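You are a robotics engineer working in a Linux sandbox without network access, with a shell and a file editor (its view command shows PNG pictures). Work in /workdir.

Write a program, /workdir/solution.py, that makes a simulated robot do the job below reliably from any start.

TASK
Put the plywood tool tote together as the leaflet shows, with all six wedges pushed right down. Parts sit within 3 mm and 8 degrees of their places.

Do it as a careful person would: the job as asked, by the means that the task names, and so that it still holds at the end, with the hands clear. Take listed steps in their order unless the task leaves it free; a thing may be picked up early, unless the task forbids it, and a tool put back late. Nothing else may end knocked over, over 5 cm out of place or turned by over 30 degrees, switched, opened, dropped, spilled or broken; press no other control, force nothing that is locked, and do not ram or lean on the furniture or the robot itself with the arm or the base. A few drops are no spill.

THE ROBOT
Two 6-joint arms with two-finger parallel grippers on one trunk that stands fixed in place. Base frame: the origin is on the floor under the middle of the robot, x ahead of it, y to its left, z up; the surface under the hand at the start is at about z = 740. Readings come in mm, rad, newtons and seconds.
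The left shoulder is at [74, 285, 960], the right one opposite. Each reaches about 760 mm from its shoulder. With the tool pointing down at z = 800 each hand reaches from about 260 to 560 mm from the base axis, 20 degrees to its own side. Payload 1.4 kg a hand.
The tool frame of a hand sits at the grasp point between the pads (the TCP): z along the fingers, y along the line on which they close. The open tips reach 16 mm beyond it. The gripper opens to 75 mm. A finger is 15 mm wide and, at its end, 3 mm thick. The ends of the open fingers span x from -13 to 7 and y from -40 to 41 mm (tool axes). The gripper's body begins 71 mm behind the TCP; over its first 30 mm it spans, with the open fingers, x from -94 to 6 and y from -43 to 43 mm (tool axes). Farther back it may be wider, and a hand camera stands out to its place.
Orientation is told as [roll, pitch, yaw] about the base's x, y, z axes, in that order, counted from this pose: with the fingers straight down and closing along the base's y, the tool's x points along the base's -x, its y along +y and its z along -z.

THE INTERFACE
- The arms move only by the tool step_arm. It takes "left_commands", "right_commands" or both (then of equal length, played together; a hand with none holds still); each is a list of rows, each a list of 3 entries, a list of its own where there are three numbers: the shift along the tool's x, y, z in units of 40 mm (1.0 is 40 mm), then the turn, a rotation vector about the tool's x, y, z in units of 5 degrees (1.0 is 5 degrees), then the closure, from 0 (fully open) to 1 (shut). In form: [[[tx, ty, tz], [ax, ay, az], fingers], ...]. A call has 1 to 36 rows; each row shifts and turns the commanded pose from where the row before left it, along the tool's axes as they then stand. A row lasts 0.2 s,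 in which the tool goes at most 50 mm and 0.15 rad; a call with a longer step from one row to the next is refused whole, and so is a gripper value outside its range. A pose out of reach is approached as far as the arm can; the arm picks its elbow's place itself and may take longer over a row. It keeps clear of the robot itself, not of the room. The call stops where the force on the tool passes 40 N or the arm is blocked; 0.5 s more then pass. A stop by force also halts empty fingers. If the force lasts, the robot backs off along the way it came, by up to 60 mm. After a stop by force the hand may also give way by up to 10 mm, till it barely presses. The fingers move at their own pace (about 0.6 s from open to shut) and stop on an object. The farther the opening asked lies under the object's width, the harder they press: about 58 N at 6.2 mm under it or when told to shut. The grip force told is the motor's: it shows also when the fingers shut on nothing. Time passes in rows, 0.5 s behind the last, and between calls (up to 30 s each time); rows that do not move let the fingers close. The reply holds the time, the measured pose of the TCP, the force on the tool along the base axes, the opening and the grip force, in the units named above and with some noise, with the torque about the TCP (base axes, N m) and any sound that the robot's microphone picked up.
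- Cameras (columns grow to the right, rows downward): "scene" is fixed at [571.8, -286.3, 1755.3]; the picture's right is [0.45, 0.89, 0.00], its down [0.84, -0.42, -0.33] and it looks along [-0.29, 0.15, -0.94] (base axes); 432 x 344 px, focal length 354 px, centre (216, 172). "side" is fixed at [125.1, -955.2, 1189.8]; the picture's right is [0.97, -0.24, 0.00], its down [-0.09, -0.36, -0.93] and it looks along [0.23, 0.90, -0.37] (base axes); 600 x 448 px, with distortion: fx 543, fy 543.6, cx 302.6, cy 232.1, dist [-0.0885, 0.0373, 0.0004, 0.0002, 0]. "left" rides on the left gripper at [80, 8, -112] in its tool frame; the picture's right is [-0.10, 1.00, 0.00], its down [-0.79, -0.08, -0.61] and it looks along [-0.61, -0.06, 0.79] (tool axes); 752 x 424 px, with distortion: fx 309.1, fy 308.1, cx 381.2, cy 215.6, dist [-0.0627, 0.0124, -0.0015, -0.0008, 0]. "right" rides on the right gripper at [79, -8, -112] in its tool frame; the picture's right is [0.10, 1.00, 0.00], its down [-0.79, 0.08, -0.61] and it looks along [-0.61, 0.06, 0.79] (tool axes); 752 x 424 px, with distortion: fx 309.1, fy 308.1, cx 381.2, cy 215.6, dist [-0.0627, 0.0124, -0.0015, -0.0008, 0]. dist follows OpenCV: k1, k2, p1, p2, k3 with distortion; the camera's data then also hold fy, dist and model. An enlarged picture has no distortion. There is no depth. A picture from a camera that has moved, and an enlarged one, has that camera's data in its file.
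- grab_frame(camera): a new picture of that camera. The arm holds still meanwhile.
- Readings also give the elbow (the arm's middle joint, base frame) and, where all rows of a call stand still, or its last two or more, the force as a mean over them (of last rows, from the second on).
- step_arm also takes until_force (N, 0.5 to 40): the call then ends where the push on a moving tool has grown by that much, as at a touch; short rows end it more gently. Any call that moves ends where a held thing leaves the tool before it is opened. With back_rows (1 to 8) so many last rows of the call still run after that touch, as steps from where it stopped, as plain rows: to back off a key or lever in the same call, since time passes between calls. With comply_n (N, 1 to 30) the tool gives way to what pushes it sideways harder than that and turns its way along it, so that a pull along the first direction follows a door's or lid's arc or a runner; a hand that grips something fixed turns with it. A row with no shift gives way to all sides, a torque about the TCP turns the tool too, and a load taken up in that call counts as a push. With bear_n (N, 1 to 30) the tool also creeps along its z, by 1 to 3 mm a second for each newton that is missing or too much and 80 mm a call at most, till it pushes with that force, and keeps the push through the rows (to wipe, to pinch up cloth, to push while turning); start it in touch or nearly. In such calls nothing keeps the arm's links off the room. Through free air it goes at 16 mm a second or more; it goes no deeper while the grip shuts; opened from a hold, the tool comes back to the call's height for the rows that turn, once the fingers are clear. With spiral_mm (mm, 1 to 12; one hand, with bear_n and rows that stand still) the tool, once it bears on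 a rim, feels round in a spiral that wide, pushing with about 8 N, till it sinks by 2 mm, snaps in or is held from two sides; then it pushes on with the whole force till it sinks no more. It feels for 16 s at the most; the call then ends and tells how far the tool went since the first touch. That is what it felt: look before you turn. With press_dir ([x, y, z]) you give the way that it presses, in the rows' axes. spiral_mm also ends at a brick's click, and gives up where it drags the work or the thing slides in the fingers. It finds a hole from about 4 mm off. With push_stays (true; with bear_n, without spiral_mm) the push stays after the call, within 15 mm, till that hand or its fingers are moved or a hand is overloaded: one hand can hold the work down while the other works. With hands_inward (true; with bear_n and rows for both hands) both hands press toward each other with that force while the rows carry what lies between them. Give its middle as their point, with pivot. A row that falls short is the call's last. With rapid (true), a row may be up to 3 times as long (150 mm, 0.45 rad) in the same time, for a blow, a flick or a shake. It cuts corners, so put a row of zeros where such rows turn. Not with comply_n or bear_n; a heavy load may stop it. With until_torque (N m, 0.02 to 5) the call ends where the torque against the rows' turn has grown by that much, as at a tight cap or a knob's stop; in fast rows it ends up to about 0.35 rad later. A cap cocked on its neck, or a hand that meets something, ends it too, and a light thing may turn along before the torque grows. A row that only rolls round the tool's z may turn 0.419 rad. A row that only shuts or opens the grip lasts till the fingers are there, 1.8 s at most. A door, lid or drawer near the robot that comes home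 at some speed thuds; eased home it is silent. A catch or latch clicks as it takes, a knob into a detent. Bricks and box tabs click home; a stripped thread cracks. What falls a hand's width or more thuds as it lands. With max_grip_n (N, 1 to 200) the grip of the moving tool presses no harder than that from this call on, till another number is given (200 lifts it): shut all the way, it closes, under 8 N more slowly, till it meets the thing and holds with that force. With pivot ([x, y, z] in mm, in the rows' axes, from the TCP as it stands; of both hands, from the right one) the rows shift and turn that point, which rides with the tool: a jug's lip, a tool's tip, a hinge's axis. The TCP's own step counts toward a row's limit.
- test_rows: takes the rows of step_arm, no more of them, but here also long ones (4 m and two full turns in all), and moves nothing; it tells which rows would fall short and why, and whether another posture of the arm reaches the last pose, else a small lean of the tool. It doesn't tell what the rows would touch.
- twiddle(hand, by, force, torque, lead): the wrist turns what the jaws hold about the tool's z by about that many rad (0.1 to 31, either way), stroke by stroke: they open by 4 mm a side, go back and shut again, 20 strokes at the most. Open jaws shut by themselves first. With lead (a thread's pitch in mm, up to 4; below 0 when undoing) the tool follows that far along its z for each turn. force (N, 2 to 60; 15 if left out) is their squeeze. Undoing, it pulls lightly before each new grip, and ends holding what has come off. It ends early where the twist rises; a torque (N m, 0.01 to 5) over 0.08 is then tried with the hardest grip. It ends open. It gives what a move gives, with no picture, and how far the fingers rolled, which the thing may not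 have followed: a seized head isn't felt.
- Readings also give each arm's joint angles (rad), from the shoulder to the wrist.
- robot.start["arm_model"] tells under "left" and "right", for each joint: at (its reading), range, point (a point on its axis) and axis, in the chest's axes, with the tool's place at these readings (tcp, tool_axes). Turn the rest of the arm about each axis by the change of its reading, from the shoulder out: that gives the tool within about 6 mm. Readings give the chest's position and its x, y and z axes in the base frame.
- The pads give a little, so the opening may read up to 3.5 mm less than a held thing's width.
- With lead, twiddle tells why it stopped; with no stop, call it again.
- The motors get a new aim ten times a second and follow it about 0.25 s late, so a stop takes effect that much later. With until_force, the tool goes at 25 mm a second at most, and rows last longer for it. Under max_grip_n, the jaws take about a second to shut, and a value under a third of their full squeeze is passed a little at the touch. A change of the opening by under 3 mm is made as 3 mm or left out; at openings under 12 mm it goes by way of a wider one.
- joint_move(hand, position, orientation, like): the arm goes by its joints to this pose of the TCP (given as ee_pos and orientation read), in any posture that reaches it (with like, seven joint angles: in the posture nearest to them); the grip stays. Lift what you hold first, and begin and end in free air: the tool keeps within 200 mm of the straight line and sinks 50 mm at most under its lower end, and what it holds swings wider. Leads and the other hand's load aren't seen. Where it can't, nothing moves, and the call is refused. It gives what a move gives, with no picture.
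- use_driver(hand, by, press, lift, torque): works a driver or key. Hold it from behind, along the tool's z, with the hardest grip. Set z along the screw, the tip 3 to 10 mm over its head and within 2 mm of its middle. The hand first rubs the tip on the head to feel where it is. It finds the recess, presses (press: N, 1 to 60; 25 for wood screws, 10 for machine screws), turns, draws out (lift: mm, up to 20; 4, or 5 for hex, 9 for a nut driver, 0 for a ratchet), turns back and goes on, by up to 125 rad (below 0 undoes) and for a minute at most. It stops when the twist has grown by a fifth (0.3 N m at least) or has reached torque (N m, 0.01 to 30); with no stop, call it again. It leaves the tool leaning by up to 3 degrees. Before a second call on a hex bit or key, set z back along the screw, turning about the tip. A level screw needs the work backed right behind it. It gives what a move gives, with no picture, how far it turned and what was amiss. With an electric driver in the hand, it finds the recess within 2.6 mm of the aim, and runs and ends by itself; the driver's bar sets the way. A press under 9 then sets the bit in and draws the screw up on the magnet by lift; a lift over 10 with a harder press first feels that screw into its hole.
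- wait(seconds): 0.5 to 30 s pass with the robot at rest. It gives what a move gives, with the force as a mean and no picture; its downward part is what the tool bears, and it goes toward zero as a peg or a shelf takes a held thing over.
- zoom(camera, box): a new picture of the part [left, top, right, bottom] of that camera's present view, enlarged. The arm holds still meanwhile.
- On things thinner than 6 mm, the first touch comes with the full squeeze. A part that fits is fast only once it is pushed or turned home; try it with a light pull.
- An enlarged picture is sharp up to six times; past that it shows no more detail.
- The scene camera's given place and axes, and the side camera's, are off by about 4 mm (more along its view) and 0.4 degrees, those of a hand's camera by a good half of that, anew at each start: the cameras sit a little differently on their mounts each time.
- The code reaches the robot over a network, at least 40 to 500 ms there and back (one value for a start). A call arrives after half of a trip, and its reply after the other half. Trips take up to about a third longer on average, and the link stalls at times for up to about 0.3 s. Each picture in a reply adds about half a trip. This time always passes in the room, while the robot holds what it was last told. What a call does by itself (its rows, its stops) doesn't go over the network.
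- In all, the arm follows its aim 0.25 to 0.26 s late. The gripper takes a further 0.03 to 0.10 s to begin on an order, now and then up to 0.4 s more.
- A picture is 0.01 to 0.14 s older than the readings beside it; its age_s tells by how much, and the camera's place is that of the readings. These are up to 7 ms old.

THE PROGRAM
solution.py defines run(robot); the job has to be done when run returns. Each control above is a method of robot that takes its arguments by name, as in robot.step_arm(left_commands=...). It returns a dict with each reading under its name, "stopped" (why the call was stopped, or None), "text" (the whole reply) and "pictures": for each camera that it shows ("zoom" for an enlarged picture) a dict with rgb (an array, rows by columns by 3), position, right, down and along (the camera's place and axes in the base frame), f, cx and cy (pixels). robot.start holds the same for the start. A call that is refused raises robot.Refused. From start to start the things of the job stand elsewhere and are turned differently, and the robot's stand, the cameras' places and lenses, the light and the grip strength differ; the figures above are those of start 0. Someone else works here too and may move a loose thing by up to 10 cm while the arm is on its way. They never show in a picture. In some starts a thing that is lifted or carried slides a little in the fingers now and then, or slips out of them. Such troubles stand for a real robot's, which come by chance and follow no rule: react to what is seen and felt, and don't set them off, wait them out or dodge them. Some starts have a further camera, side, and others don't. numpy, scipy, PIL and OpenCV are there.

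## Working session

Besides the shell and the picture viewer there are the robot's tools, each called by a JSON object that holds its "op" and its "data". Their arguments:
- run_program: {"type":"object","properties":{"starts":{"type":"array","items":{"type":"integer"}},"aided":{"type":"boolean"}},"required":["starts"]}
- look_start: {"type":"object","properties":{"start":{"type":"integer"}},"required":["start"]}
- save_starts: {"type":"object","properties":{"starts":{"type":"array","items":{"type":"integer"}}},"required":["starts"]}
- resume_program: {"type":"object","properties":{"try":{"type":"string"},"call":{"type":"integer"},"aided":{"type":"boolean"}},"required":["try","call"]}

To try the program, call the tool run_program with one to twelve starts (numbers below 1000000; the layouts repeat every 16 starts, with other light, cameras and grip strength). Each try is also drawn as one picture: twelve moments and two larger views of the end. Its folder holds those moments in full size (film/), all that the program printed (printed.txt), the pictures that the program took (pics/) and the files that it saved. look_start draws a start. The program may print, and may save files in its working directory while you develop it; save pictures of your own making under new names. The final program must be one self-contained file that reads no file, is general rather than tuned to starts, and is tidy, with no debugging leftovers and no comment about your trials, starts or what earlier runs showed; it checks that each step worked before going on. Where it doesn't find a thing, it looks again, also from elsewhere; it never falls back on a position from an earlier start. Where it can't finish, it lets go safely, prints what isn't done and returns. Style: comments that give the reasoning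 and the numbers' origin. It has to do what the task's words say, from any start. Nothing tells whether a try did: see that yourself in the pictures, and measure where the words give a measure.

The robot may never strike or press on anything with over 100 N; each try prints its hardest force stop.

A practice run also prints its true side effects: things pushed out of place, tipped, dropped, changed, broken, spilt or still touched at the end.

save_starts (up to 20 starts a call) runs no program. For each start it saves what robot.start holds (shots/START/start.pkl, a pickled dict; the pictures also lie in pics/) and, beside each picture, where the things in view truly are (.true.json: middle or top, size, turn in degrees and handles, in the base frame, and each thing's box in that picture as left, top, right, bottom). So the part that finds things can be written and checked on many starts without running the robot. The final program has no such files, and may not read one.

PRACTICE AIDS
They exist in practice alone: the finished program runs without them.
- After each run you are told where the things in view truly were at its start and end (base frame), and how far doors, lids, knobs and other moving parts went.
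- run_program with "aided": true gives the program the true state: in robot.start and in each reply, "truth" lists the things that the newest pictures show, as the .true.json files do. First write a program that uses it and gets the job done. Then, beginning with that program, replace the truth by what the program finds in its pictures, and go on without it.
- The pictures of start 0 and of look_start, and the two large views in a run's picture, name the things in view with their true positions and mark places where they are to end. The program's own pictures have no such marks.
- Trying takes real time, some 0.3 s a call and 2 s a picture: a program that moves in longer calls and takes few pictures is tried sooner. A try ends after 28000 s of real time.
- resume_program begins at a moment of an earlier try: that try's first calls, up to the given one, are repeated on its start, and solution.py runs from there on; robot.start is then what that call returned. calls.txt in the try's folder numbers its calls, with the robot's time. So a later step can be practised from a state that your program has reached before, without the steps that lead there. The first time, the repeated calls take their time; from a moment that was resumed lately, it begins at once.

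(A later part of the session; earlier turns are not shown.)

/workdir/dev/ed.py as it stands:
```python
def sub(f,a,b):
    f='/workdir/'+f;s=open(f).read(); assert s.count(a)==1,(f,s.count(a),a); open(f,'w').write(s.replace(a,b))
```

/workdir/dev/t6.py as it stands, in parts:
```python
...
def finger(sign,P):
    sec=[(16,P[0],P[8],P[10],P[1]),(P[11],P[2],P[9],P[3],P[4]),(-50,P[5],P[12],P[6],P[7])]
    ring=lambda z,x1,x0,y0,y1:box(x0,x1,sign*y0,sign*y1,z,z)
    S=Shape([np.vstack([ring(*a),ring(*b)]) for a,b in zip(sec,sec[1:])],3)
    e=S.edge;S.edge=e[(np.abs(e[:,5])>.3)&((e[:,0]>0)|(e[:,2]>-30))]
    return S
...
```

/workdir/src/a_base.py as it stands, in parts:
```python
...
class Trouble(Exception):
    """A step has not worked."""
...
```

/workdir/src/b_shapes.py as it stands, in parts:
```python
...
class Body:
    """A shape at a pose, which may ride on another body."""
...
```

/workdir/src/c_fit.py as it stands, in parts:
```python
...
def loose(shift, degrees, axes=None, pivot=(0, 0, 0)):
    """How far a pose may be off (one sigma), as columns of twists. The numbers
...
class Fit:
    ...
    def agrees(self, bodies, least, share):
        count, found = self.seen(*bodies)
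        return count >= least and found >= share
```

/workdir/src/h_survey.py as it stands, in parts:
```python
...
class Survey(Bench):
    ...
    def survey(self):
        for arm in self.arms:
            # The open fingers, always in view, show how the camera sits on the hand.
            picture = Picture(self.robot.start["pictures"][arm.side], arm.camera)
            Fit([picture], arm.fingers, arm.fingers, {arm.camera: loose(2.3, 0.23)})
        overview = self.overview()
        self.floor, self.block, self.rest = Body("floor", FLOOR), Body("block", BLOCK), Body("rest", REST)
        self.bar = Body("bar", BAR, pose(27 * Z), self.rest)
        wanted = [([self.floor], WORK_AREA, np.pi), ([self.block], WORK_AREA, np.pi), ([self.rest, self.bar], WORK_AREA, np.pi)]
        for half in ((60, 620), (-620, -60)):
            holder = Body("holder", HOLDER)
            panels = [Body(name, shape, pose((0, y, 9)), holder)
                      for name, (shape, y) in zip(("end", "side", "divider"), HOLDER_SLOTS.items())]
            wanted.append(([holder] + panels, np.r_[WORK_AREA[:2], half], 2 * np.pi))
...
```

View /workdir/tmp/a.png

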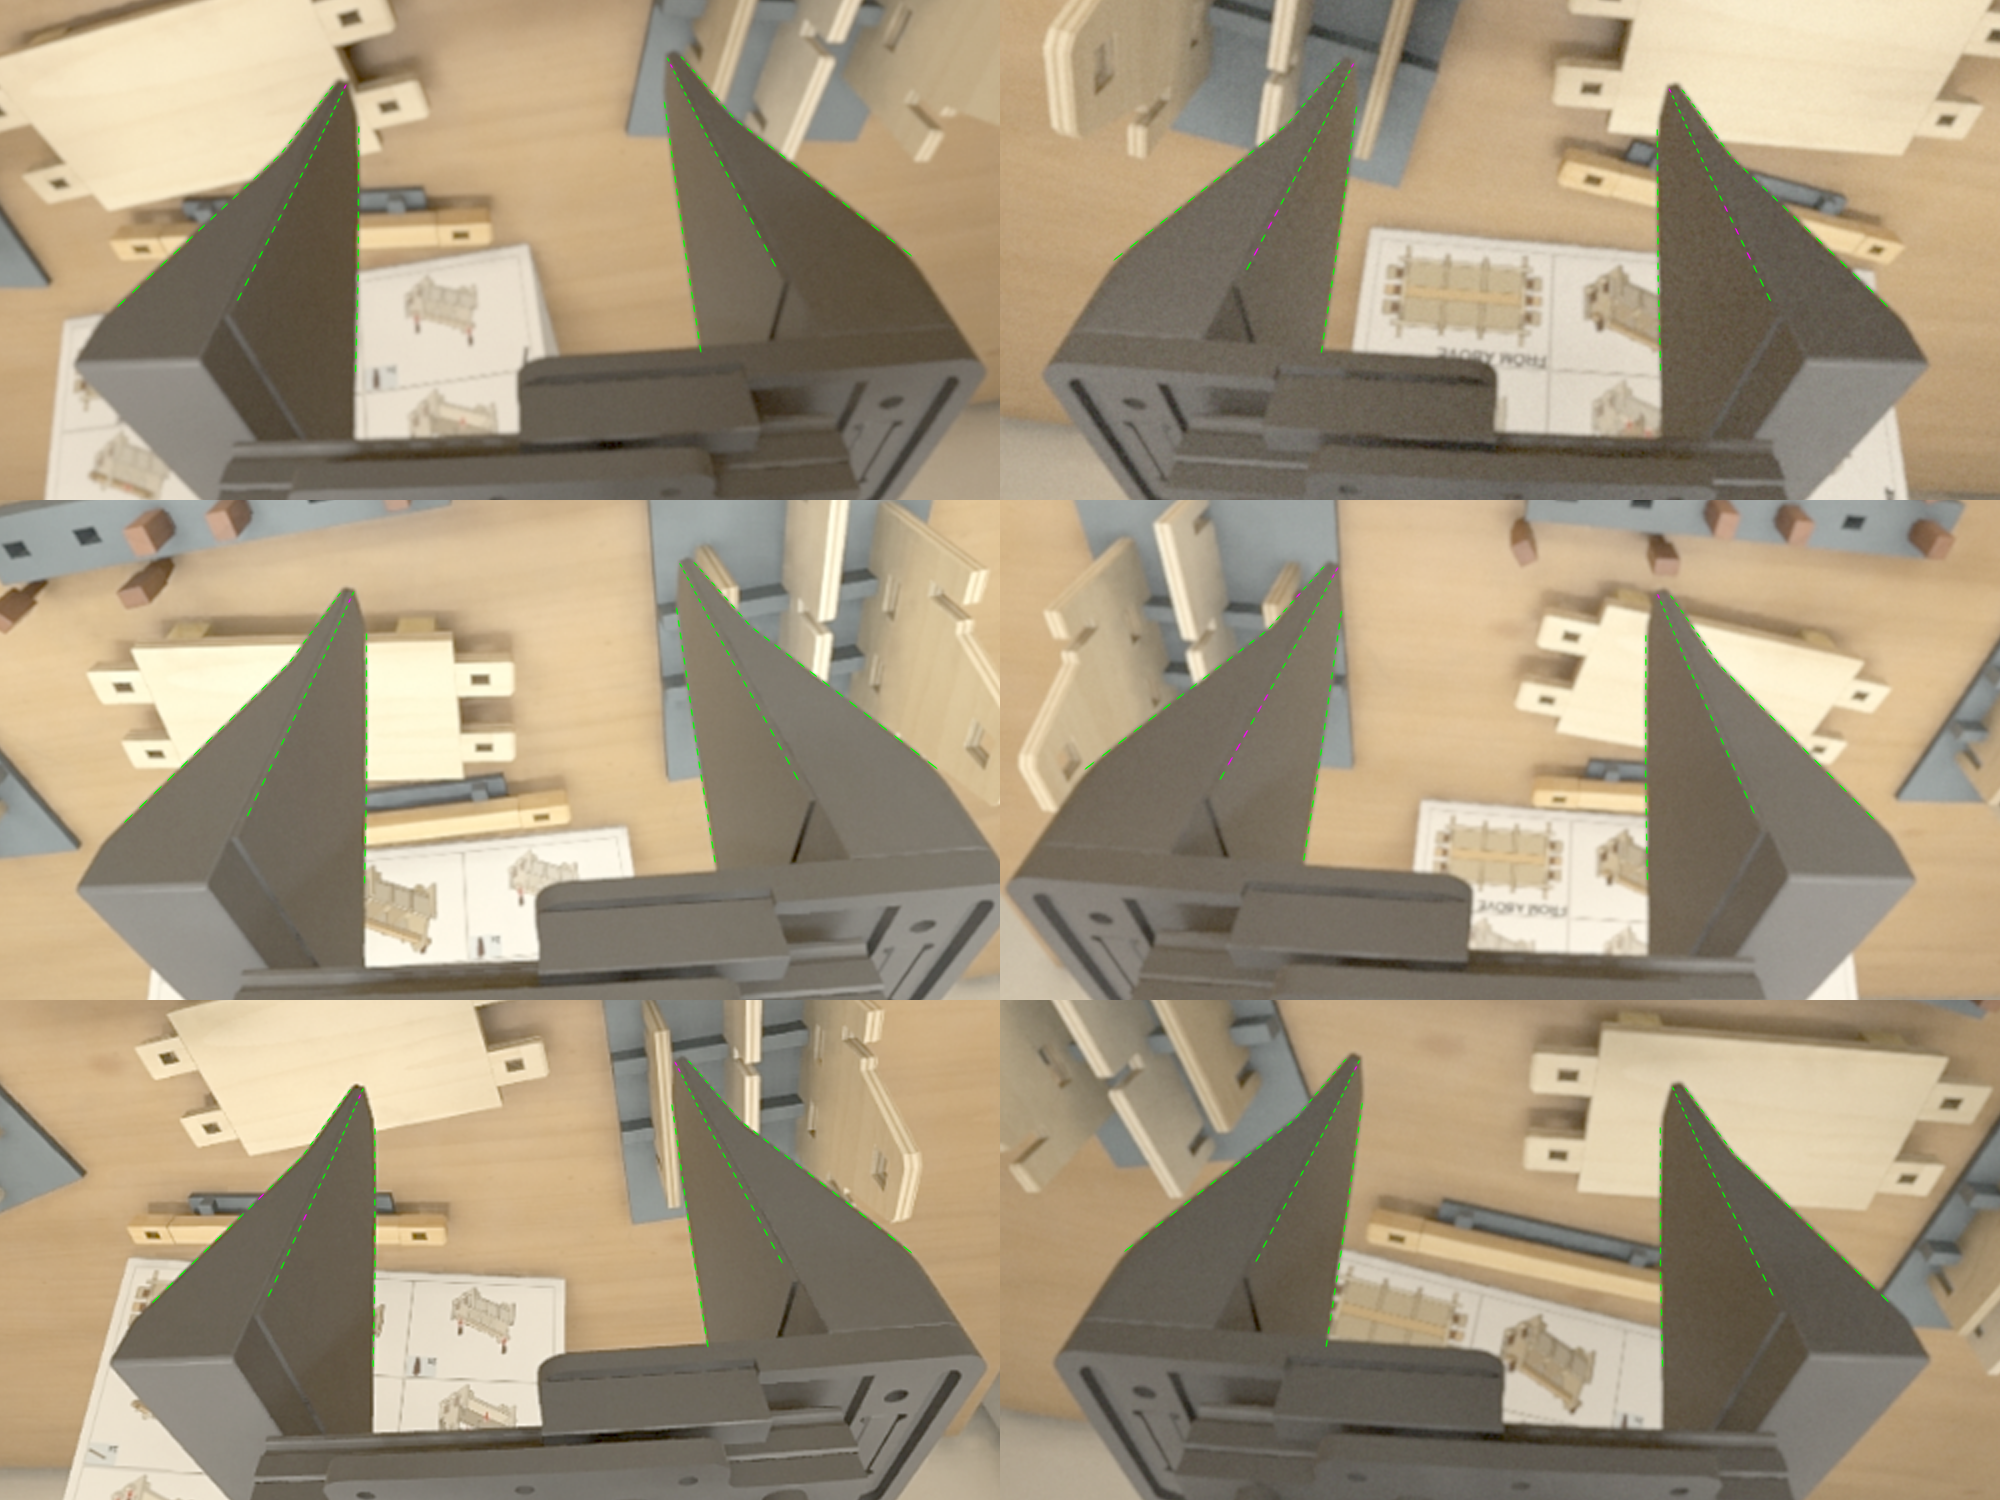

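```bash
cd /workdir/runs; for d in 014_* 016_* 018_* 019_*; do echo $d $(stat -c '%w' $d/log.txt | cut -c12-19) $(stat -c '%y' $d/log.txt | cut -c12-19) $(stat -c '%y' $d/film.png | cut -c12-19) $(tail -1 $d/calls.txt | cut -c1-60); done; nproc; free -g | head -2; df -h /workdir | tail -1; du -sh /workdir/runs
```

```text
014_start0 21:37:26 21:38:02 00:00:00 22 27.7 s zoom
014_start1 21:36:55 21:37:27 00:00:00 19 22.9 s grab_frame
014_start10 21:36:57 21:37:27 00:00:00 19 24.2 s grab_frame
014_start12 21:37:53 21:38:24 00:00:00 21 28.9 s grab_frame
014_start13 21:37:26 21:37:56 00:00:00 19 23.9 s grab_frame
014_start14 21:37:48 21:38:18 00:00:00 20 25.4 s grab_frame
014_start15 21:36:56 21:37:26 00:00:00 19 21.8 s grab_frame
014_start2 21:37:27 21:38:01 00:00:00 21 30.4 s grab_frame
014_start3 21:37:23 21:37:59 00:00:00 24 27.4 s grab_frame
014_start4 21:37:52 21:38:24 00:00:00 20 32.1 s zoom
014_start6 21:36:58 21:37:29 00:00:00 19 25.5 s grab_frame
014_start8 21:37:52 21:38:20 00:00:00 19 26.2 s grab_frame
016_start2 22:01:32 22:06:36 00:00:00 107 179.5 s zoom
018_start2 22:15:14 22:23:26 00:00:00 183 320.6 s zoom
019_start2 22:28:17 22:31:40 00:00:00 150 252.1 s zoom
2
               total        used        free      shared  buff/cache   available
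Mem:               3           0           3           0           0           3
/dev/vda        252G  2.8G   79G   4% /
1.3G	/workdir/runs
```

```bash
cd /workdir/dev; python - <<'E'
from ed import sub
sub('src/h_survey.py','''            Fit([picture], arm.fingers, arm.fingers, {arm.camera: loose(2.3, 0.23)})
''','''            fingers = [Body("finger", finger.shape, finger.T) for finger in arm.fingers]
            if not Fit([picture], fingers, fingers, {arm.camera: loose(2.3, 0.23)}).agrees(fingers, 60, 0.7):
                raise Trouble(f"the {arm.side} camera doesn't show its fingers")
''')
E
cat > cfg.py <<'E'
OV=False
PARTS=0
E
rm -rf ../runs/00[2-9]_* ../runs/01[0-3]_*/[fp]0*.pkl ../runs/01[4-7]_*/[fp]0*.pkl; du -sh ../runs
```

```text
437M	../runs
```

{"op": "run_program", "data": {"starts": [0,1,2,3,4,5,6,7]}}

```text
start 0: the program ran to its end; ended at 26 s after 20 calls; force stops 0; side effects: none; picture: runs/020_start0/film.png
truly, at the start (base frame, mm): tote floor middle [372.0, -170.0, 758.0], turned -85.0 degrees; handle bar middle [495.0, -148.0, 767.0], turned -97.0 degrees; tote end middle [362.0, 258.0, 824.0], turned -12.0 degrees; tote side middle [350.0, 205.0, 776.0], turned -12.0 degrees; tote divider middle [338.0, 151.0, 776.0], turned -12.0 degrees; tote end middle [379.0, -508.0, 824.0], turned -9.0 degrees; tote side middle [387.0, -454.0, 776.0], turned -9.0 degrees; tote divider middle [396.0, -399.0, 776.0], turned -9.0 degrees; wedge middle [187.0, 28.0, 763.0], turned -118.0 degrees; wedge middle [252.0, -7.0, 763.0], turned -114.0 degrees; wedge middle [188.0, -106.0, 763.0], turned 28.0 degrees; wedge middle [220.0, -143.0, 770.0], turned -90.0 degrees; wedge middle [276.0, -216.0, 746.0], turned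 -10.0 degrees; wedge middle [220.0, -235.0, 770.0], turned -90.0 degrees; right panel holder middle [387.0, -454.0, 752.0], turned -99.0 degrees; wedge block middle [220.0, -120.0, 754.0], turned -90.0 degrees
truly, at the end (base frame, mm): tote floor middle [372.0, -170.0, 758.0], turned -85.0 degrees; handle bar middle [495.0, -148.0, 767.0], turned -97.0 degrees; tote end middle [362.0, 258.0, 824.0], turned -12.0 degrees; tote side middle [350.0, 205.0, 776.0], turned -12.0 degrees; tote divider middle [338.0, 151.0, 776.0], turned -12.0 degrees; tote end middle [379.0, -508.0, 824.0], turned -9.0 degrees; tote side middle [387.0, -454.0, 776.0], turned -9.0 degrees; tote divider middle [396.0, -399.0, 776.0], turned -9.0 degrees; wedge middle [187.0, 28.0, 763.0], turned -118.0 degrees; wedge middle [252.0, -7.0, 763.0], turned -114.0 degrees; wedge middle [188.0, -106.0, 763.0], turned 28.0 degrees; wedge middle [220.0, -143.0, 770.0], turned -90.0 degrees; wedge middle [276.0, -216.0, 746.0], turned -10.0 degrees; wedge middle [220.0, -235.0, 770.0], turned -90.0 degrees; left panel holder middle [350.0, 205.0, 752.0], turned -102.0 degrees; wedge block middle [220.0, -120.0, 754.0], turned -90.0 degrees

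start 1: the program ran to its end; ended at 21 s after 19 calls; force stops 0; side effects: none; picture: runs/020_start1/film.png
truly, at the start (base frame, mm): tote floor middle [406.0, -15.0, 758.0], turned -97.0 degrees; handle bar middle [543.0, -81.0, 767.0], turned -87.0 degrees; tote end middle [425.0, 348.0, 824.0], turned -10.0 degrees; tote side middle [415.0, 294.0, 776.0], turned -10.0 degrees; tote divider middle [405.0, 240.0, 776.0], turned -10.0 degrees; tote end middle [391.0, -425.0, 824.0], turned -21.0 degrees; tote side middle [411.0, -374.0, 776.0], turned -21.0 degrees; tote divider middle [430.0, -322.0, 776.0], turned -21.0 degrees; wedge middle [239.0, 108.0, 763.0], turned 28.0 degrees; wedge middle [303.0, 80.0, 763.0], turned -132.0 degrees; wedge middle [315.0, 33.0, 748.0], turned 126.0 degrees; wedge middle [270.0, -43.0, 770.0], turned -90.0 degrees; wedge middle [270.0, -89.0, 770.0], turned -90.0 degrees; wedge middle [238.0, -121.0, 763.0], turned -159.0 degrees; wedge block middle [270.0, -20.0, 754.0], turned -90.0 degrees; left panel holder middle [415.0, 294.0, 752.0], turned -100.0 degrees
truly, at the end (base frame, mm): tote floor middle [406.0, -15.0, 758.0], turned -97.0 degrees; handle bar middle [543.0, -81.0, 767.0], turned -87.0 degrees; tote end middle [425.0, 348.0, 824.0], turned -10.0 degrees; tote side middle [415.0, 294.0, 776.0], turned -10.0 degrees; tote divider middle [405.0, 240.0, 776.0], turned -10.0 degrees; tote end middle [391.0, -425.0, 824.0], turned -21.0 degrees; tote side middle [411.0, -374.0, 776.0], turned -21.0 degrees; tote divider middle [430.0, -322.0, 776.0], turned -21.0 degrees; wedge middle [239.0, 108.0, 763.0], turned 28.0 degrees; wedge middle [303.0, 80.0, 763.0], turned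 -132.0 degrees; wedge middle [315.0, 33.0, 748.0], turned 126.0 degrees; wedge middle [270.0, -43.0, 770.0], turned -90.0 degrees; wedge middle [270.0, -89.0, 770.0], turned -90.0 degrees; wedge middle [238.0, -121.0, 763.0], turned -159.0 degrees; wedge block middle [270.0, -20.0, 754.0], turned -90.0 degrees; left panel holder middle [415.0, 294.0, 752.0], turned -100.0 degrees

start 2: the program ran to its end; ended at 28 s after 19 calls; force stops 0; side effects: none; picture: runs/020_start2/film.png
truly, at the start (base frame, mm): tote floor middle [516.0, 42.0, 758.0], turned -99.0 degrees; handle bar middle [644.0, 66.0, 767.0], turned -91.0 degrees; tote end middle [517.0, 422.0, 824.0], turned 1.0 degrees; tote side middle [518.0, 367.0, 776.0], turned 1.0 degrees; tote divider middle [520.0, 312.0, 776.0], turned 1.0 degrees; tote end middle [514.0, -370.0, 824.0], turned -1.0 degrees; tote side middle [515.0, -315.0, 776.0], turned -1.0 degrees; tote divider middle [515.0, -260.0, 776.0], turned -1.0 degrees; wedge middle [370.0, 145.0, 770.0], turned -90.0 degrees; wedge middle [336.0, 127.0, 763.0], turned 123.0 degrees; wedge middle [370.0, 53.0, 770.0], turned -90.0 degrees; wedge middle [370.0, 7.0, 770.0], turned -90.0 degrees; wedge middle [404.0, -19.0, 763.0], turned -177.0 degrees; wedge middle [403.0, -108.0, 763.0], turned -58.0 degrees; wedge block middle [370.0, 30.0, 754.0], turned -90.0 degrees; left panel holder middle [518.0, 367.0, 752.0], turned -89.0 degrees
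truly, at the end (base frame, mm): tote floor middle [516.0, 42.0, 758.0], turned -99.0 degrees; handle bar middle [644.0, 66.0, 767.0], turned -91.0 degrees; tote end middle [517.0, 422.0, 824.0], turned 1.0 degrees; tote side middle [518.0, 367.0, 776.0], turned 1.0 degrees; tote divider middle [520.0, 312.0, 776.0], turned 1.0 degrees; tote end middle [514.0, -370.0, 824.0], turned -1.0 degrees; tote side middle [515.0, -315.0, 776.0], turned -1.0 degrees; tote divider middle [515.0, -260.0, 776.0], turned -1.0 degrees; wedge middle [370.0, 145.0, 770.0], turned -90.0 degrees; wedge middle [336.0, 127.0, 763.0], turned 123.0 degrees; wedge middle [370.0, 53.0, 770.0], turned -90.0 degrees; wedge middle [370.0, 7.0, 770.0], turned -90.0 degrees; wedge middle [404.0, -19.0, 763.0], turned -177.0 degrees; wedge middle [403.0, -108.0, 763.0], turned -58.0 degrees; wedge block middle [370.0, 30.0, 754.0], turned -90.0 degrees; right panel holder middle [515.0, -315.0, 752.0], turned -91.0 degrees

start 3: the program ran to its end; ended at 26 s after 22 calls; force stops 0; side effects: none; picture: runs/020_start3/film.png
truly, at the start (base frame, mm): tote floor middle [363.0, 34.0, 758.0], turned 77.0 degrees; handle bar middle [505.0, 60.0, 767.0], turned -88.0 degrees; tote end middle [359.0, 442.0, 824.0], turned 4.0 degrees; tote side middle [362.0, 387.0, 776.0], turned 4.0 degrees; tote divider middle [366.0, 333.0, 776.0], turned 4.0 degrees; tote end middle [332.0, -348.0, 824.0], turned 6.0 degrees; tote side middle [326.0, -293.0, 776.0], turned 6.0 degrees; tote divider middle [320.0, -238.0, 776.0], turned 6.0 degrees; wedge middle [193.0, 167.0, 763.0], turned -171.0 degrees; wedge middle [191.0, 75.0, 763.0], turned -98.0 degrees; wedge middle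 [224.0, 119.0, 770.0], turned -89.0 degrees; wedge middle [225.0, 73.0, 770.0], turned -89.0 degrees; wedge middle [225.0, 27.0, 770.0], turned -89.0 degrees; wedge middle [225.0, -19.0, 770.0], turned -89.0 degrees; wedge block middle [224.0, 96.0, 754.0], turned -89.0 degrees; left panel holder middle [362.0, 387.0, 752.0], turned -86.0 degrees
truly, at the end (base frame, mm): tote floor middle [363.0, 34.0, 758.0], turned 77.0 degrees; handle bar middle [505.0, 60.0, 767.0], turned -88.0 degrees; tote end middle [359.0, 442.0, 824.0], turned 4.0 degrees; tote side middle [362.0, 387.0, 776.0], turned 4.0 degrees; tote divider middle [366.0, 333.0, 776.0], turned 4.0 degrees; tote end middle [332.0, -348.0, 824.0], turned 6.0 degrees; tote side middle [326.0, -293.0, 776.0], turned 6.0 degrees; tote divider middle [320.0, -238.0, 776.0], turned 6.0 degrees; wedge middle [193.0, 167.0, 763.0], turned -171.0 degrees; wedge middle [191.0, 75.0, 763.0], turned -98.0 degrees; wedge middle [224.0, 119.0, 770.0], turned -89.0 degrees; wedge middle [225.0, 73.0, 770.0], turned -89.0 degrees; wedge middle [225.0, 27.0, 770.0], turned -89.0 degrees; wedge middle [225.0, -19.0, 770.0], turned -89.0 degrees; right panel holder middle [326.0, -293.0, 752.0], turned -84.0 degrees; wedge block middle [224.0, 96.0, 754.0], turned -89.0 degrees

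start 4: the program ran to its end; ended at 31 s after 20 calls; force stops 0; side effects: none; picture: runs/020_start4/film.png
truly, at the start (base frame, mm): tote floor middle [551.0, 43.0, 758.0], turned -85.0 degrees; handle bar middle [688.0, -6.0, 767.0], turned -88.0 degrees; tote end middle [537.0, 384.0, 824.0], turned 0.0 degrees; tote side middle [537.0, 329.0, 776.0], turned 0.0 degrees; tote divider middle [537.0, 274.0, 776.0], turned 0.0 degrees; tote end middle [571.0, -401.0, 824.0], turned 12.0 degrees; tote side middle [560.0, -348.0, 776.0], turned 12.0 degrees; tote divider middle [549.0, -294.0, 776.0], turned 12.0 degrees; wedge middle [451.0, 124.0, 763.0], turned 41.0 degrees; wedge middle [448.0, 28.0, 763.0], turned 16.0 degrees; wedge middle [450.0, -19.0, 763.0], turned -17.0 degrees; wedge middle [418.0, -16.0, 770.0], turned -89.0 degrees; wedge middle [454.0, -90.0, 763.0], turned -28.0 degrees; wedge middle [419.0, -108.0, 770.0], turned -89.0 degrees; wedge block middle [418.0, 7.0, 754.0], turned -89.0 degrees; left panel holder middle [537.0, 329.0, 752.0], turned -90.0 degrees
truly, at the end (base frame, mm): tote floor middle [551.0, 43.0, 758.0], turned -85.0 degrees; handle bar middle [688.0, -6.0, 767.0], turned -88.0 degrees; tote end middle [537.0, 384.0, 824.0], turned 0.0 degrees; tote side middle [537.0, 329.0, 776.0], turned 0.0 degrees; tote divider middle [537.0, 274.0, 776.0], turned 0.0 degrees; tote end middle [571.0, -401.0, 824.0], turned 12.0 degrees; tote side middle [560.0, -348.0, 776.0], turned 12.0 degrees; tote divider middle [549.0, -294.0, 776.0], turned 12.0 degrees; wedge middle [451.0, 124.0, 763.0], turned 41.0 degrees; wedge middle [448.0, 28.0, 763.0], turned 16.0 degrees; wedge middle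 [450.0, -19.0, 763.0], turned -17.0 degrees; wedge middle [418.0, -16.0, 770.0], turned -89.0 degrees; wedge middle [454.0, -90.0, 763.0], turned -28.0 degrees; wedge middle [419.0, -108.0, 770.0], turned -89.0 degrees; wedge block middle [418.0, 7.0, 754.0], turned -89.0 degrees; right panel holder middle [560.0, -348.0, 752.0], turned -78.0 degrees

start 5: the program ran to its end; ended at 22 s after 19 calls; force stops 0; side effects: none; picture: runs/020_start5/film.png
truly, at the start (base frame, mm): tote floor middle [390.0, 138.0, 758.0], turned -82.0 degrees; handle bar middle [548.0, 45.0, 767.0], turned -95.0 degrees; tote end middle [436.0, 467.0, 824.0], turned 6.0 degrees; tote side middle [442.0, 412.0, 776.0], turned 6.0 degrees; tote divider middle [448.0, 358.0, 776.0], turned 6.0 degrees; tote end middle [404.0, -302.0, 824.0], turned 17.0 degrees; tote side middle [388.0, -249.0, 776.0], turned 17.0 degrees; tote divider middle [371.0, -197.0, 776.0], turned 17.0 degrees; wedge middle [274.0, 218.0, 770.0], turned -94.0 degrees; wedge middle [271.0, 172.0, 770.0], turned -94.0 degrees; wedge middle [268.0, 126.0, 770.0], turned -94.0 degrees; wedge middle [265.0, 80.0, 770.0], turned -94.0 degrees; wedge middle [262.0, 34.0, 770.0], turned -94.0 degrees; wedge middle [259.0, -12.0, 770.0], turned -94.0 degrees; wedge block middle [267.0, 103.0, 754.0], turned -94.0 degrees; right panel holder middle [388.0, -249.0, 752.0], turned -73.0 degrees
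truly, at the end (base frame, mm): tote floor middle [390.0, 138.0, 758.0], turned -82.0 degrees; handle bar middle [548.0, 45.0, 767.0], turned -95.0 degrees; tote end middle [436.0, 467.0, 824.0], turned 6.0 degrees; tote side middle [442.0, 412.0, 776.0], turned 6.0 degrees; tote divider middle [448.0, 358.0, 776.0], turned 6.0 degrees; tote end middle [404.0, -302.0, 824.0], turned 17.0 degrees; tote side middle [388.0, -249.0, 776.0], turned 17.0 degrees; tote divider middle [371.0, -197.0, 776.0], turned 17.0 degrees; wedge middle [274.0, 218.0, 770.0], turned -94.0 degrees; wedge middle [271.0, 172.0, 770.0], turned -94.0 degrees; wedge middle [268.0, 126.0, 770.0], turned -94.0 degrees; wedge middle [265.0, 80.0, 770.0], turned -94.0 degrees; wedge middle [262.0, 34.0, 770.0], turned -94.0 degrees; wedge middle [259.0, -12.0, 770.0], turned -94.0 degrees; wedge block middle [267.0, 103.0, 754.0], turned -94.0 degrees; right panel holder middle [388.0, -249.0, 752.0], turned -73.0 degrees

start 6: the program ran to its end; ended at 25 s after 19 calls; force stops 0; side effects: none; picture: runs/020_start6/film.png
truly, at the start (base frame, mm): tote floor middle [415.0, -61.0, 758.0], turned 95.0 degrees; handle bar middle [566.0, -146.0, 767.0], turned -80.0 degrees; tote end middle [437.0, 260.0, 824.0], turned -4.0 degrees; tote side middle [433.0, 205.0, 776.0], turned -4.0 degrees; tote divider middle [429.0, 150.0, 776.0], turned -4.0 degrees; tote end middle [474.0, -494.0, 824.0], turned 3.0 degrees; tote side middle [471.0, -439.0, 776.0], turned 3.0 degrees; tote divider middle [468.0, -384.0, 776.0], turned 3.0 degrees; wedge middle [273.0, -4.0, 770.0], turned -89.0 degrees; wedge middle [274.0, -50.0, 770.0], turned -89.0 degrees; wedge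 middle [321.0, -73.0, 746.0], turned 47.0 degrees; wedge middle [275.0, -142.0, 770.0], turned -89.0 degrees; wedge middle [240.0, -257.0, 763.0], turned 0.0 degrees; wedge middle [277.0, -234.0, 770.0], turned -89.0 degrees; wedge block middle [275.0, -119.0, 754.0], turned -89.0 degrees; left panel holder middle [433.0, 205.0, 752.0], turned -94.0 degrees
truly, at the end (base frame, mm): tote floor middle [415.0, -61.0, 758.0], turned 95.0 degrees; handle bar middle [566.0, -146.0, 767.0], turned -80.0 degrees; tote end middle [437.0, 260.0, 824.0], turned -4.0 degrees; tote side middle [433.0, 205.0, 776.0], turned -4.0 degrees; tote divider middle [429.0, 150.0, 776.0], turned -4.0 degrees; tote end middle [474.0, -494.0, 824.0], turned 3.0 degrees; tote side middle [471.0, -439.0, 776.0], turned 3.0 degrees; tote divider middle [468.0, -384.0, 776.0], turned 3.0 degrees; wedge middle [273.0, -4.0, 770.0], turned -89.0 degrees; wedge middle [274.0, -50.0, 770.0], turned -89.0 degrees; wedge middle [321.0, -73.0, 746.0], turned 47.0 degrees; wedge middle [275.0, -142.0, 770.0], turned -89.0 degrees; wedge middle [240.0, -257.0, 763.0], turned 0.0 degrees; wedge middle [277.0, -234.0, 770.0], turned -89.0 degrees; wedge block middle [275.0, -119.0, 754.0], turned -89.0 degrees; left panel holder middle [433.0, 205.0, 752.0], turned -94.0 degrees

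start 7: the program ran to its end; ended at 24 s after 19 calls; force stops 0; side effects: none; picture: runs/020_start7/film.png
truly, at the start (base frame, mm): tote floor middle [515.0, 58.0, 758.0], turned 93.0 degrees; handle bar middle [665.0, 26.0, 767.0], turned -86.0 degrees; tote end middle [492.0, 438.0, 824.0], turned 13.0 degrees; tote side middle [504.0, 384.0, 776.0], turned 13.0 degrees; tote divider middle [516.0, 330.0, 776.0], turned 13.0 degrees; tote end middle [528.0, -356.0, 824.0], turned 21.0 degrees; tote side middle [508.0, -305.0, 776.0], turned 21.0 degrees; tote divider middle [488.0, -253.0, 776.0], turned 21.0 degrees; wedge middle [371.0, 150.0, 770.0], turned -83.0 degrees; wedge middle [377.0, 105.0, 770.0], turned -83.0 degrees; wedge middle [382.0, 59.0, 770.0], turned -83.0 degrees; wedge middle [388.0, 13.0, 770.0], turned -83.0 degrees; wedge middle [393.0, -32.0, 770.0], turned -83.0 degrees; wedge middle [399.0, -78.0, 770.0], turned -83.0 degrees; wedge block middle [385.0, 36.0, 754.0], turned -83.0 degrees; left panel holder middle [504.0, 384.0, 752.0], turned -77.0 degrees
truly, at the end (base frame, mm): tote floor middle [515.0, 58.0, 758.0], turned 93.0 degrees; handle bar middle [665.0, 26.0, 767.0], turned -86.0 degrees; tote end middle [492.0, 438.0, 824.0], turned 13.0 degrees; tote side middle [504.0, 384.0, 776.0], turned 13.0 degrees; tote divider middle [516.0, 330.0, 776.0], turned 13.0 degrees; tote end middle [528.0, -356.0, 824.0], turned 21.0 degrees; tote side middle [508.0, -305.0, 776.0], turned 21.0 degrees; tote divider middle [488.0, -253.0, 776.0], turned 21.0 degrees; wedge middle [371.0, 150.0, 770.0], turned -83.0 degrees; wedge middle [377.0, 105.0, 770.0], turned -83.0 degrees; wedge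 middle [382.0, 59.0, 770.0], turned -83.0 degrees; wedge middle [388.0, 13.0, 770.0], turned -83.0 degrees; wedge middle [393.0, -32.0, 770.0], turned -83.0 degrees; wedge middle [399.0, -78.0, 770.0], turned -83.0 degrees; wedge block middle [385.0, 36.0, 754.0], turned -83.0 degrees; left panel holder middle [504.0, 384.0, 752.0], turned -77.0 degrees
```

{"op": "run_program", "data": {"starts": [8,9,10,11,12,13,14,15]}}

```text
start 8: the program ran to its end; ended at 24 s after 19 calls; force stops 0; side effects: none; picture: runs/021_start8/film.png
truly, at the start (base frame, mm): tote floor middle [520.0, -188.0, 758.0], turned 77.0 degrees; handle bar middle [651.0, -170.0, 767.0], turned -90.0 degrees; tote end middle [554.0, 271.0, 824.0], turned -9.0 degrees; tote side middle [545.0, 217.0, 776.0], turned -9.0 degrees; tote divider middle [537.0, 162.0, 776.0], turned -9.0 degrees; tote end middle [509.0, -530.0, 824.0], turned -2.0 degrees; tote side middle [511.0, -475.0, 776.0], turned -2.0 degrees; tote divider middle [513.0, -420.0, 776.0], turned -2.0 degrees; wedge middle [426.0, 56.0, 746.0], turned 80.0 degrees; wedge middle [392.0, -44.0, 770.0], turned -92.0 degrees; wedge middle [391.0, -90.0, 770.0], turned -92.0 degrees; wedge middle [389.0, -136.0, 770.0], turned -92.0 degrees; wedge middle [388.0, -182.0, 770.0], turned -92.0 degrees; wedge middle [387.0, -228.0, 770.0], turned -92.0 degrees; wedge block middle [390.0, -113.0, 754.0], turned -92.0 degrees; right panel holder middle [511.0, -475.0, 752.0], turned -92.0 degrees
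truly, at the end (base frame, mm): tote floor middle [520.0, -188.0, 758.0], turned 77.0 degrees; handle bar middle [651.0, -170.0, 767.0], turned -90.0 degrees; tote end middle [554.0, 271.0, 824.0], turned -9.0 degrees; tote side middle [545.0, 217.0, 776.0], turned -9.0 degrees; tote divider middle [537.0, 162.0, 776.0], turned -9.0 degrees; tote end middle [509.0, -530.0, 824.0], turned -2.0 degrees; tote side middle [511.0, -475.0, 776.0], turned -2.0 degrees; tote divider middle [513.0, -420.0, 776.0], turned -2.0 degrees; wedge middle [426.0, 56.0, 746.0], turned 80.0 degrees; wedge middle [392.0, -44.0, 770.0], turned -92.0 degrees; wedge middle [391.0, -90.0, 770.0], turned -92.0 degrees; wedge middle [389.0, -136.0, 770.0], turned -92.0 degrees; wedge middle [388.0, -182.0, 770.0], turned -92.0 degrees; wedge middle [387.0, -228.0, 770.0], turned -92.0 degrees; wedge block middle [390.0, -113.0, 754.0], turned -92.0 degrees; left panel holder middle [545.0, 217.0, 752.0], turned -99.0 degrees

start 9: the program ran to its end; ended at 23 s after 19 calls; force stops 0; side effects: none; picture: runs/021_start9/film.png
truly, at the start (base frame, mm): tote floor middle [456.0, 162.0, 758.0], turned -90.0 degrees; handle bar middle [597.0, 144.0, 767.0], turned -85.0 degrees; tote end middle [475.0, 483.0, 824.0], turned -6.0 degrees; tote side middle [470.0, 428.0, 776.0], turned -6.0 degrees; tote divider middle [464.0, 373.0, 776.0], turned -6.0 degrees; tote end middle [484.0, -283.0, 824.0], turned 32.0 degrees; tote side middle [454.0, -236.0, 776.0], turned 32.0 degrees; tote divider middle [425.0, -190.0, 776.0], turned 32.0 degrees; wedge middle [317.0, 186.0, 770.0], turned -90.0 degrees; wedge middle [316.0, 140.0, 770.0], turned -90.0 degrees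; wedge middle [350.0, 73.0, 763.0], turned -125.0 degrees; wedge middle [316.0, 48.0, 770.0], turned -90.0 degrees; wedge middle [315.0, 2.0, 770.0], turned -90.0 degrees; wedge middle [287.0, -14.0, 763.0], turned -2.0 degrees; wedge block middle [316.0, 71.0, 754.0], turned -90.0 degrees; left panel holder middle [470.0, 428.0, 752.0], turned -96.0 degrees
truly, at the end (base frame, mm): tote floor middle [456.0, 162.0, 758.0], turned -90.0 degrees; handle bar middle [597.0, 144.0, 767.0], turned -85.0 degrees; tote end middle [475.0, 483.0, 824.0], turned -6.0 degrees; tote side middle [470.0, 428.0, 776.0], turned -6.0 degrees; tote divider middle [464.0, 373.0, 776.0], turned -6.0 degrees; tote end middle [484.0, -283.0, 824.0], turned 32.0 degrees; tote side middle [454.0, -236.0, 776.0], turned 32.0 degrees; tote divider middle [425.0, -190.0, 776.0], turned 32.0 degrees; wedge middle [317.0, 186.0, 770.0], turned -90.0 degrees; wedge middle [316.0, 140.0, 770.0], turned -90.0 degrees; wedge middle [350.0, 73.0, 763.0], turned -125.0 degrees; wedge middle [316.0, 48.0, 770.0], turned -90.0 degrees; wedge middle [315.0, 2.0, 770.0], turned -90.0 degrees; wedge middle [287.0, -14.0, 763.0], turned -2.0 degrees; wedge block middle [316.0, 71.0, 754.0], turned -90.0 degrees; right panel holder middle [454.0, -236.0, 752.0], turned -58.0 degrees

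start 10: the program ran to its end; ended at 23 s after 19 calls; force stops 0; side effects: none; picture: runs/021_start10/film.png
truly, at the start (base frame, mm): tote floor middle [526.0, -26.0, 758.0], turned -102.0 degrees; handle bar middle [654.0, 47.0, 767.0], turned -87.0 degrees; tote end middle [497.0, 402.0, 824.0], turned 8.0 degrees; tote side middle [505.0, 347.0, 776.0], turned 8.0 degrees; tote divider middle [513.0, 293.0, 776.0], turned 8.0 degrees; tote end middle [568.0, -350.0, 824.0], turned 6.0 degrees; tote side middle [562.0, -295.0, 776.0], turned 6.0 degrees; tote divider middle [557.0, -241.0, 776.0], turned 6.0 degrees; wedge middle [403.0, 179.0, 763.0], turned -85.0 degrees; wedge middle [326.0, 77.0, 748.0], turned -31.0 degrees; wedge middle [370.0, 53.0, 770.0], turned -90.0 degrees; wedge middle [370.0, 7.0, 770.0], turned -90.0 degrees; wedge middle [402.0, -49.0, 763.0], turned -53.0 degrees; wedge middle [370.0, -85.0, 770.0], turned -90.0 degrees; wedge block middle [370.0, 30.0, 754.0], turned -90.0 degrees; left panel holder middle [505.0, 347.0, 752.0], turned -82.0 degrees
truly, at the end (base frame, mm): tote floor middle [526.0, -26.0, 758.0], turned -102.0 degrees; handle bar middle [654.0, 47.0, 767.0], turned -87.0 degrees; tote end middle [497.0, 402.0, 824.0], turned 8.0 degrees; tote side middle [505.0, 347.0, 776.0], turned 8.0 degrees; tote divider middle [513.0, 293.0, 776.0], turned 8.0 degrees; tote end middle [568.0, -350.0, 824.0], turned 6.0 degrees; tote side middle [562.0, -295.0, 776.0], turned 6.0 degrees; tote divider middle [557.0, -241.0, 776.0], turned 6.0 degrees; wedge middle [403.0, 179.0, 763.0], turned -85.0 degrees; wedge middle [326.0, 77.0, 748.0], turned -31.0 degrees; wedge middle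 [370.0, 53.0, 770.0], turned -90.0 degrees; wedge middle [370.0, 7.0, 770.0], turned -90.0 degrees; wedge middle [402.0, -49.0, 763.0], turned -53.0 degrees; wedge middle [370.0, -85.0, 770.0], turned -90.0 degrees; left panel holder middle [505.0, 347.0, 752.0], turned -82.0 degrees; wedge block middle [370.0, 30.0, 754.0], turned -90.0 degrees

start 11: the program ran to its end; ended at 25 s after 19 calls; force stops 0; side effects: none; picture: runs/021_start11/film.png
truly, at the start (base frame, mm): tote floor middle [532.0, 37.0, 758.0], turned -84.0 degrees; handle bar middle [653.0, 12.0, 767.0], turned -96.0 degrees; tote end middle [486.0, 348.0, 824.0], turned -4.0 degrees; tote side middle [482.0, 294.0, 776.0], turned -4.0 degrees; tote divider middle [478.0, 239.0, 776.0], turned -4.0 degrees; tote end middle [498.0, -423.0, 824.0], turned 10.0 degrees; tote side middle [488.0, -369.0, 776.0], turned 10.0 degrees; tote divider middle [479.0, -315.0, 776.0], turned 10.0 degrees; wedge middle [366.0, 117.0, 770.0], turned -83.0 degrees; wedge middle [372.0, 71.0, 770.0], turned -83.0 degrees; wedge middle [378.0, 25.0, 770.0], turned -83.0 degrees; wedge middle [384.0, -20.0, 770.0], turned -83.0 degrees; wedge middle [389.0, -66.0, 770.0], turned -83.0 degrees; wedge middle [380.0, -165.0, 763.0], turned 179.0 degrees; wedge block middle [381.0, 3.0, 754.0], turned -83.0 degrees; left panel holder middle [482.0, 294.0, 752.0], turned -94.0 degrees
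truly, at the end (base frame, mm): tote floor middle [532.0, 37.0, 758.0], turned -84.0 degrees; handle bar middle [653.0, 12.0, 767.0], turned -96.0 degrees; tote end middle [486.0, 348.0, 824.0], turned -4.0 degrees; tote side middle [482.0, 294.0, 776.0], turned -4.0 degrees; tote divider middle [478.0, 239.0, 776.0], turned -4.0 degrees; tote end middle [498.0, -423.0, 824.0], turned 10.0 degrees; tote side middle [488.0, -369.0, 776.0], turned 10.0 degrees; tote divider middle [479.0, -315.0, 776.0], turned 10.0 degrees; wedge middle [366.0, 117.0, 770.0], turned -83.0 degrees; wedge middle [372.0, 71.0, 770.0], turned -83.0 degrees; wedge middle [378.0, 25.0, 770.0], turned -83.0 degrees; wedge middle [384.0, -20.0, 770.0], turned -83.0 degrees; wedge middle [389.0, -66.0, 770.0], turned -83.0 degrees; wedge middle [380.0, -165.0, 763.0], turned 179.0 degrees; wedge block middle [381.0, 3.0, 754.0], turned -83.0 degrees; left panel holder middle [482.0, 294.0, 752.0], turned -94.0 degrees

start 12: the program ran to its end; ended at 45 s after 31 calls; force stops 0; side effects: none; picture: runs/021_start12/film.png
truly, at the start (base frame, mm): tote floor middle [351.0, -62.0, 758.0], turned -94.0 degrees; handle bar middle [505.0, -84.0, 767.0], turned -84.0 degrees; tote end middle [327.0, 280.0, 824.0], turned 20.0 degrees; tote side middle [346.0, 228.0, 776.0], turned 20.0 degrees; tote divider middle [365.0, 176.0, 776.0], turned 20.0 degrees; tote end middle [332.0, -496.0, 824.0], turned -22.0 degrees; tote side middle [353.0, -445.0, 776.0], turned -22.0 degrees; tote divider middle [373.0, -394.0, 776.0], turned -22.0 degrees; wedge middle [210.0, 12.0, 763.0], turned 60.0 degrees; wedge middle [209.0, -87.0, 770.0], turned -88.0 degrees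; wedge middle [211.0, -133.0, 770.0], turned -88.0 degrees; wedge middle [213.0, -179.0, 770.0], turned -88.0 degrees; wedge middle [252.0, -159.0, 763.0], turned 9.0 degrees; wedge middle [217.0, -271.0, 770.0], turned -88.0 degrees; wedge block middle [212.0, -156.0, 754.0], turned -88.0 degrees; left panel holder middle [346.0, 228.0, 752.0], turned -70.0 degrees
truly, at the end (base frame, mm): tote floor middle [351.0, -62.0, 758.0], turned -94.0 degrees; handle bar middle [505.0, -84.0, 767.0], turned -84.0 degrees; tote end middle [327.0, 280.0, 824.0], turned 20.0 degrees; tote side middle [346.0, 228.0, 776.0], turned 20.0 degrees; tote divider middle [365.0, 176.0, 776.0], turned 20.0 degrees; tote end middle [332.0, -496.0, 824.0], turned -22.0 degrees; tote side middle [353.0, -445.0, 776.0], turned -22.0 degrees; tote divider middle [373.0, -394.0, 776.0], turned -22.0 degrees; wedge middle [210.0, 12.0, 763.0], turned 60.0 degrees; wedge middle [209.0, -87.0, 770.0], turned -88.0 degrees; wedge middle [211.0, -133.0, 770.0], turned -88.0 degrees; wedge middle [213.0, -179.0, 770.0], turned -88.0 degrees; wedge middle [252.0, -159.0, 763.0], turned 9.0 degrees; wedge middle [217.0, -271.0, 770.0], turned -88.0 degrees; right panel holder middle [353.0, -445.0, 752.0], turned -112.0 degrees; wedge block middle [212.0, -156.0, 754.0], turned -88.0 degrees

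start 13: the program ran to its end; ended at 23 s after 19 calls; force stops 0; side effects: none; picture: runs/021_start13/film.png
truly, at the start (base frame, mm): tote floor middle [489.0, -23.0, 758.0], turned 83.0 degrees; handle bar middle [642.0, -146.0, 767.0], turned -68.0 degrees; tote end middle [482.0, 288.0, 824.0], turned -1.0 degrees; tote side middle [481.0, 233.0, 776.0], turned -1.0 degrees; tote divider middle [479.0, 178.0, 776.0], turned -1.0 degrees; tote end middle [499.0, -529.0, 824.0], turned 12.0 degrees; tote side middle [488.0, -475.0, 776.0], turned 12.0 degrees; tote divider middle [476.0, -422.0, 776.0], turned 12.0 degrees; wedge middle [370.0, -5.0, 770.0], turned -90.0 degrees; wedge middle [370.0, -51.0, 770.0], turned -90.0 degrees; wedge middle [370.0, -97.0, 770.0], turned -90.0 degrees; wedge middle [370.0, -143.0, 770.0], turned -90.0 degrees; wedge middle [307.0, -164.0, 746.0], turned 27.0 degrees; wedge middle [370.0, -235.0, 770.0], turned -90.0 degrees; wedge block middle [370.0, -120.0, 754.0], turned -90.0 degrees; left panel holder middle [481.0, 233.0, 752.0], turned -91.0 degrees
truly, at the end (base frame, mm): tote floor middle [489.0, -23.0, 758.0], turned 83.0 degrees; handle bar middle [642.0, -146.0, 767.0], turned -68.0 degrees; tote end middle [482.0, 288.0, 824.0], turned -1.0 degrees; tote side middle [481.0, 233.0, 776.0], turned -1.0 degrees; tote divider middle [479.0, 178.0, 776.0], turned -1.0 degrees; tote end middle [499.0, -529.0, 824.0], turned 12.0 degrees; tote side middle [488.0, -475.0, 776.0], turned 12.0 degrees; tote divider middle [476.0, -422.0, 776.0], turned 12.0 degrees; wedge middle [370.0, -5.0, 770.0], turned -90.0 degrees; wedge middle [370.0, -51.0, 770.0], turned -90.0 degrees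; wedge middle [370.0, -97.0, 770.0], turned -90.0 degrees; wedge middle [370.0, -143.0, 770.0], turned -90.0 degrees; wedge middle [307.0, -164.0, 746.0], turned 27.0 degrees; wedge middle [370.0, -235.0, 770.0], turned -90.0 degrees; wedge block middle [370.0, -120.0, 754.0], turned -90.0 degrees; right panel holder middle [488.0, -475.0, 752.0], turned -78.0 degrees

start 14: the program ran to its end; ended at 25 s after 20 calls; force stops 0; side effects: none; picture: runs/021_start14/film.png
truly, at the start (base frame, mm): tote floor middle [526.0, 107.0, 758.0], turned 79.0 degrees; handle bar middle [654.0, 63.0, 767.0], turned -88.0 degrees; tote end middle [534.0, 439.0, 824.0], turned -7.0 degrees; tote side middle [526.0, 385.0, 776.0], turned -7.0 degrees; tote divider middle [519.0, 330.0, 776.0], turned -7.0 degrees; tote end middle [476.0, -356.0, 824.0], turned -9.0 degrees; tote side middle [485.0, -301.0, 776.0], turned -9.0 degrees; tote divider middle [493.0, -247.0, 776.0], turned -9.0 degrees; wedge middle [376.0, 181.0, 763.0], turned -106.0 degrees; wedge middle [368.0, 98.0, 770.0], turned -94.0 degrees; wedge middle [365.0, 52.0, 770.0], turned -94.0 degrees; wedge middle [414.0, 20.0, 748.0], turned 77.0 degrees; wedge middle [359.0, -40.0, 770.0], turned -94.0 degrees; wedge middle [356.0, -86.0, 770.0], turned -94.0 degrees; wedge block middle [364.0, 29.0, 754.0], turned -94.0 degrees; right panel holder middle [485.0, -301.0, 752.0], turned -99.0 degrees
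truly, at the end (base frame, mm): tote floor middle [526.0, 107.0, 758.0], turned 79.0 degrees; handle bar middle [654.0, 63.0, 767.0], turned -88.0 degrees; tote end middle [534.0, 439.0, 824.0], turned -7.0 degrees; tote side middle [526.0, 385.0, 776.0], turned -7.0 degrees; tote divider middle [519.0, 330.0, 776.0], turned -7.0 degrees; tote end middle [476.0, -356.0, 824.0], turned -9.0 degrees; tote side middle [485.0, -301.0, 776.0], turned -9.0 degrees; tote divider middle [493.0, -247.0, 776.0], turned -9.0 degrees; wedge middle [376.0, 181.0, 763.0], turned -106.0 degrees; wedge middle [368.0, 98.0, 770.0], turned -94.0 degrees; wedge middle [365.0, 52.0, 770.0], turned -94.0 degrees; wedge middle [414.0, 20.0, 748.0], turned 77.0 degrees; wedge middle [359.0, -40.0, 770.0], turned -94.0 degrees; wedge middle [356.0, -86.0, 770.0], turned -94.0 degrees; wedge block middle [364.0, 29.0, 754.0], turned -94.0 degrees; left panel holder middle [526.0, 385.0, 752.0], turned -97.0 degrees

start 15: the program ran to its end; ended at 21 s after 19 calls; force stops 0; side effects: none; picture: runs/021_start15/film.png
truly, at the start (base frame, mm): tote floor middle [448.0, -10.0, 758.0], turned -89.0 degrees; handle bar middle [607.0, 32.0, 767.0], turned -93.0 degrees; tote end middle [442.0, 403.0, 824.0], turned 9.0 degrees; tote side middle [450.0, 348.0, 776.0], turned 9.0 degrees; tote divider middle [458.0, 294.0, 776.0], turned 9.0 degrees; tote end middle [419.0, -345.0, 824.0], turned -13.0 degrees; tote side middle [431.0, -291.0, 776.0], turned -13.0 degrees; tote divider middle [444.0, -238.0, 776.0], turned -13.0 degrees; wedge middle [275.0, 140.0, 748.0], turned 123.0 degrees; wedge middle [320.0, 99.0, 770.0], turned -90.0 degrees; wedge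 middle [320.0, 53.0, 770.0], turned -90.0 degrees; wedge middle [320.0, 7.0, 770.0], turned -90.0 degrees; wedge middle [369.0, -42.0, 746.0], turned -122.0 degrees; wedge middle [292.0, -138.0, 763.0], turned -119.0 degrees; wedge block middle [320.0, 30.0, 754.0], turned -90.0 degrees; right panel holder middle [431.0, -291.0, 752.0], turned -103.0 degrees
truly, at the end (base frame, mm): tote floor middle [448.0, -10.0, 758.0], turned -89.0 degrees; handle bar middle [607.0, 32.0, 767.0], turned -93.0 degrees; tote end middle [442.0, 403.0, 824.0], turned 9.0 degrees; tote side middle [450.0, 348.0, 776.0], turned 9.0 degrees; tote divider middle [458.0, 294.0, 776.0], turned 9.0 degrees; tote end middle [419.0, -345.0, 824.0], turned -13.0 degrees; tote side middle [431.0, -291.0, 776.0], turned -13.0 degrees; tote divider middle [444.0, -238.0, 776.0], turned -13.0 degrees; wedge middle [275.0, 140.0, 748.0], turned 123.0 degrees; wedge middle [320.0, 99.0, 770.0], turned -90.0 degrees; wedge middle [320.0, 53.0, 770.0], turned -90.0 degrees; wedge middle [320.0, 7.0, 770.0], turned -90.0 degrees; wedge middle [369.0, -42.0, 746.0], turned -122.0 degrees; wedge middle [292.0, -138.0, 763.0], turned -119.0 degrees; wedge block middle [320.0, 30.0, 754.0], turned -90.0 degrees; right panel holder middle [431.0, -291.0, 752.0], turned -103.0 degrees
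```

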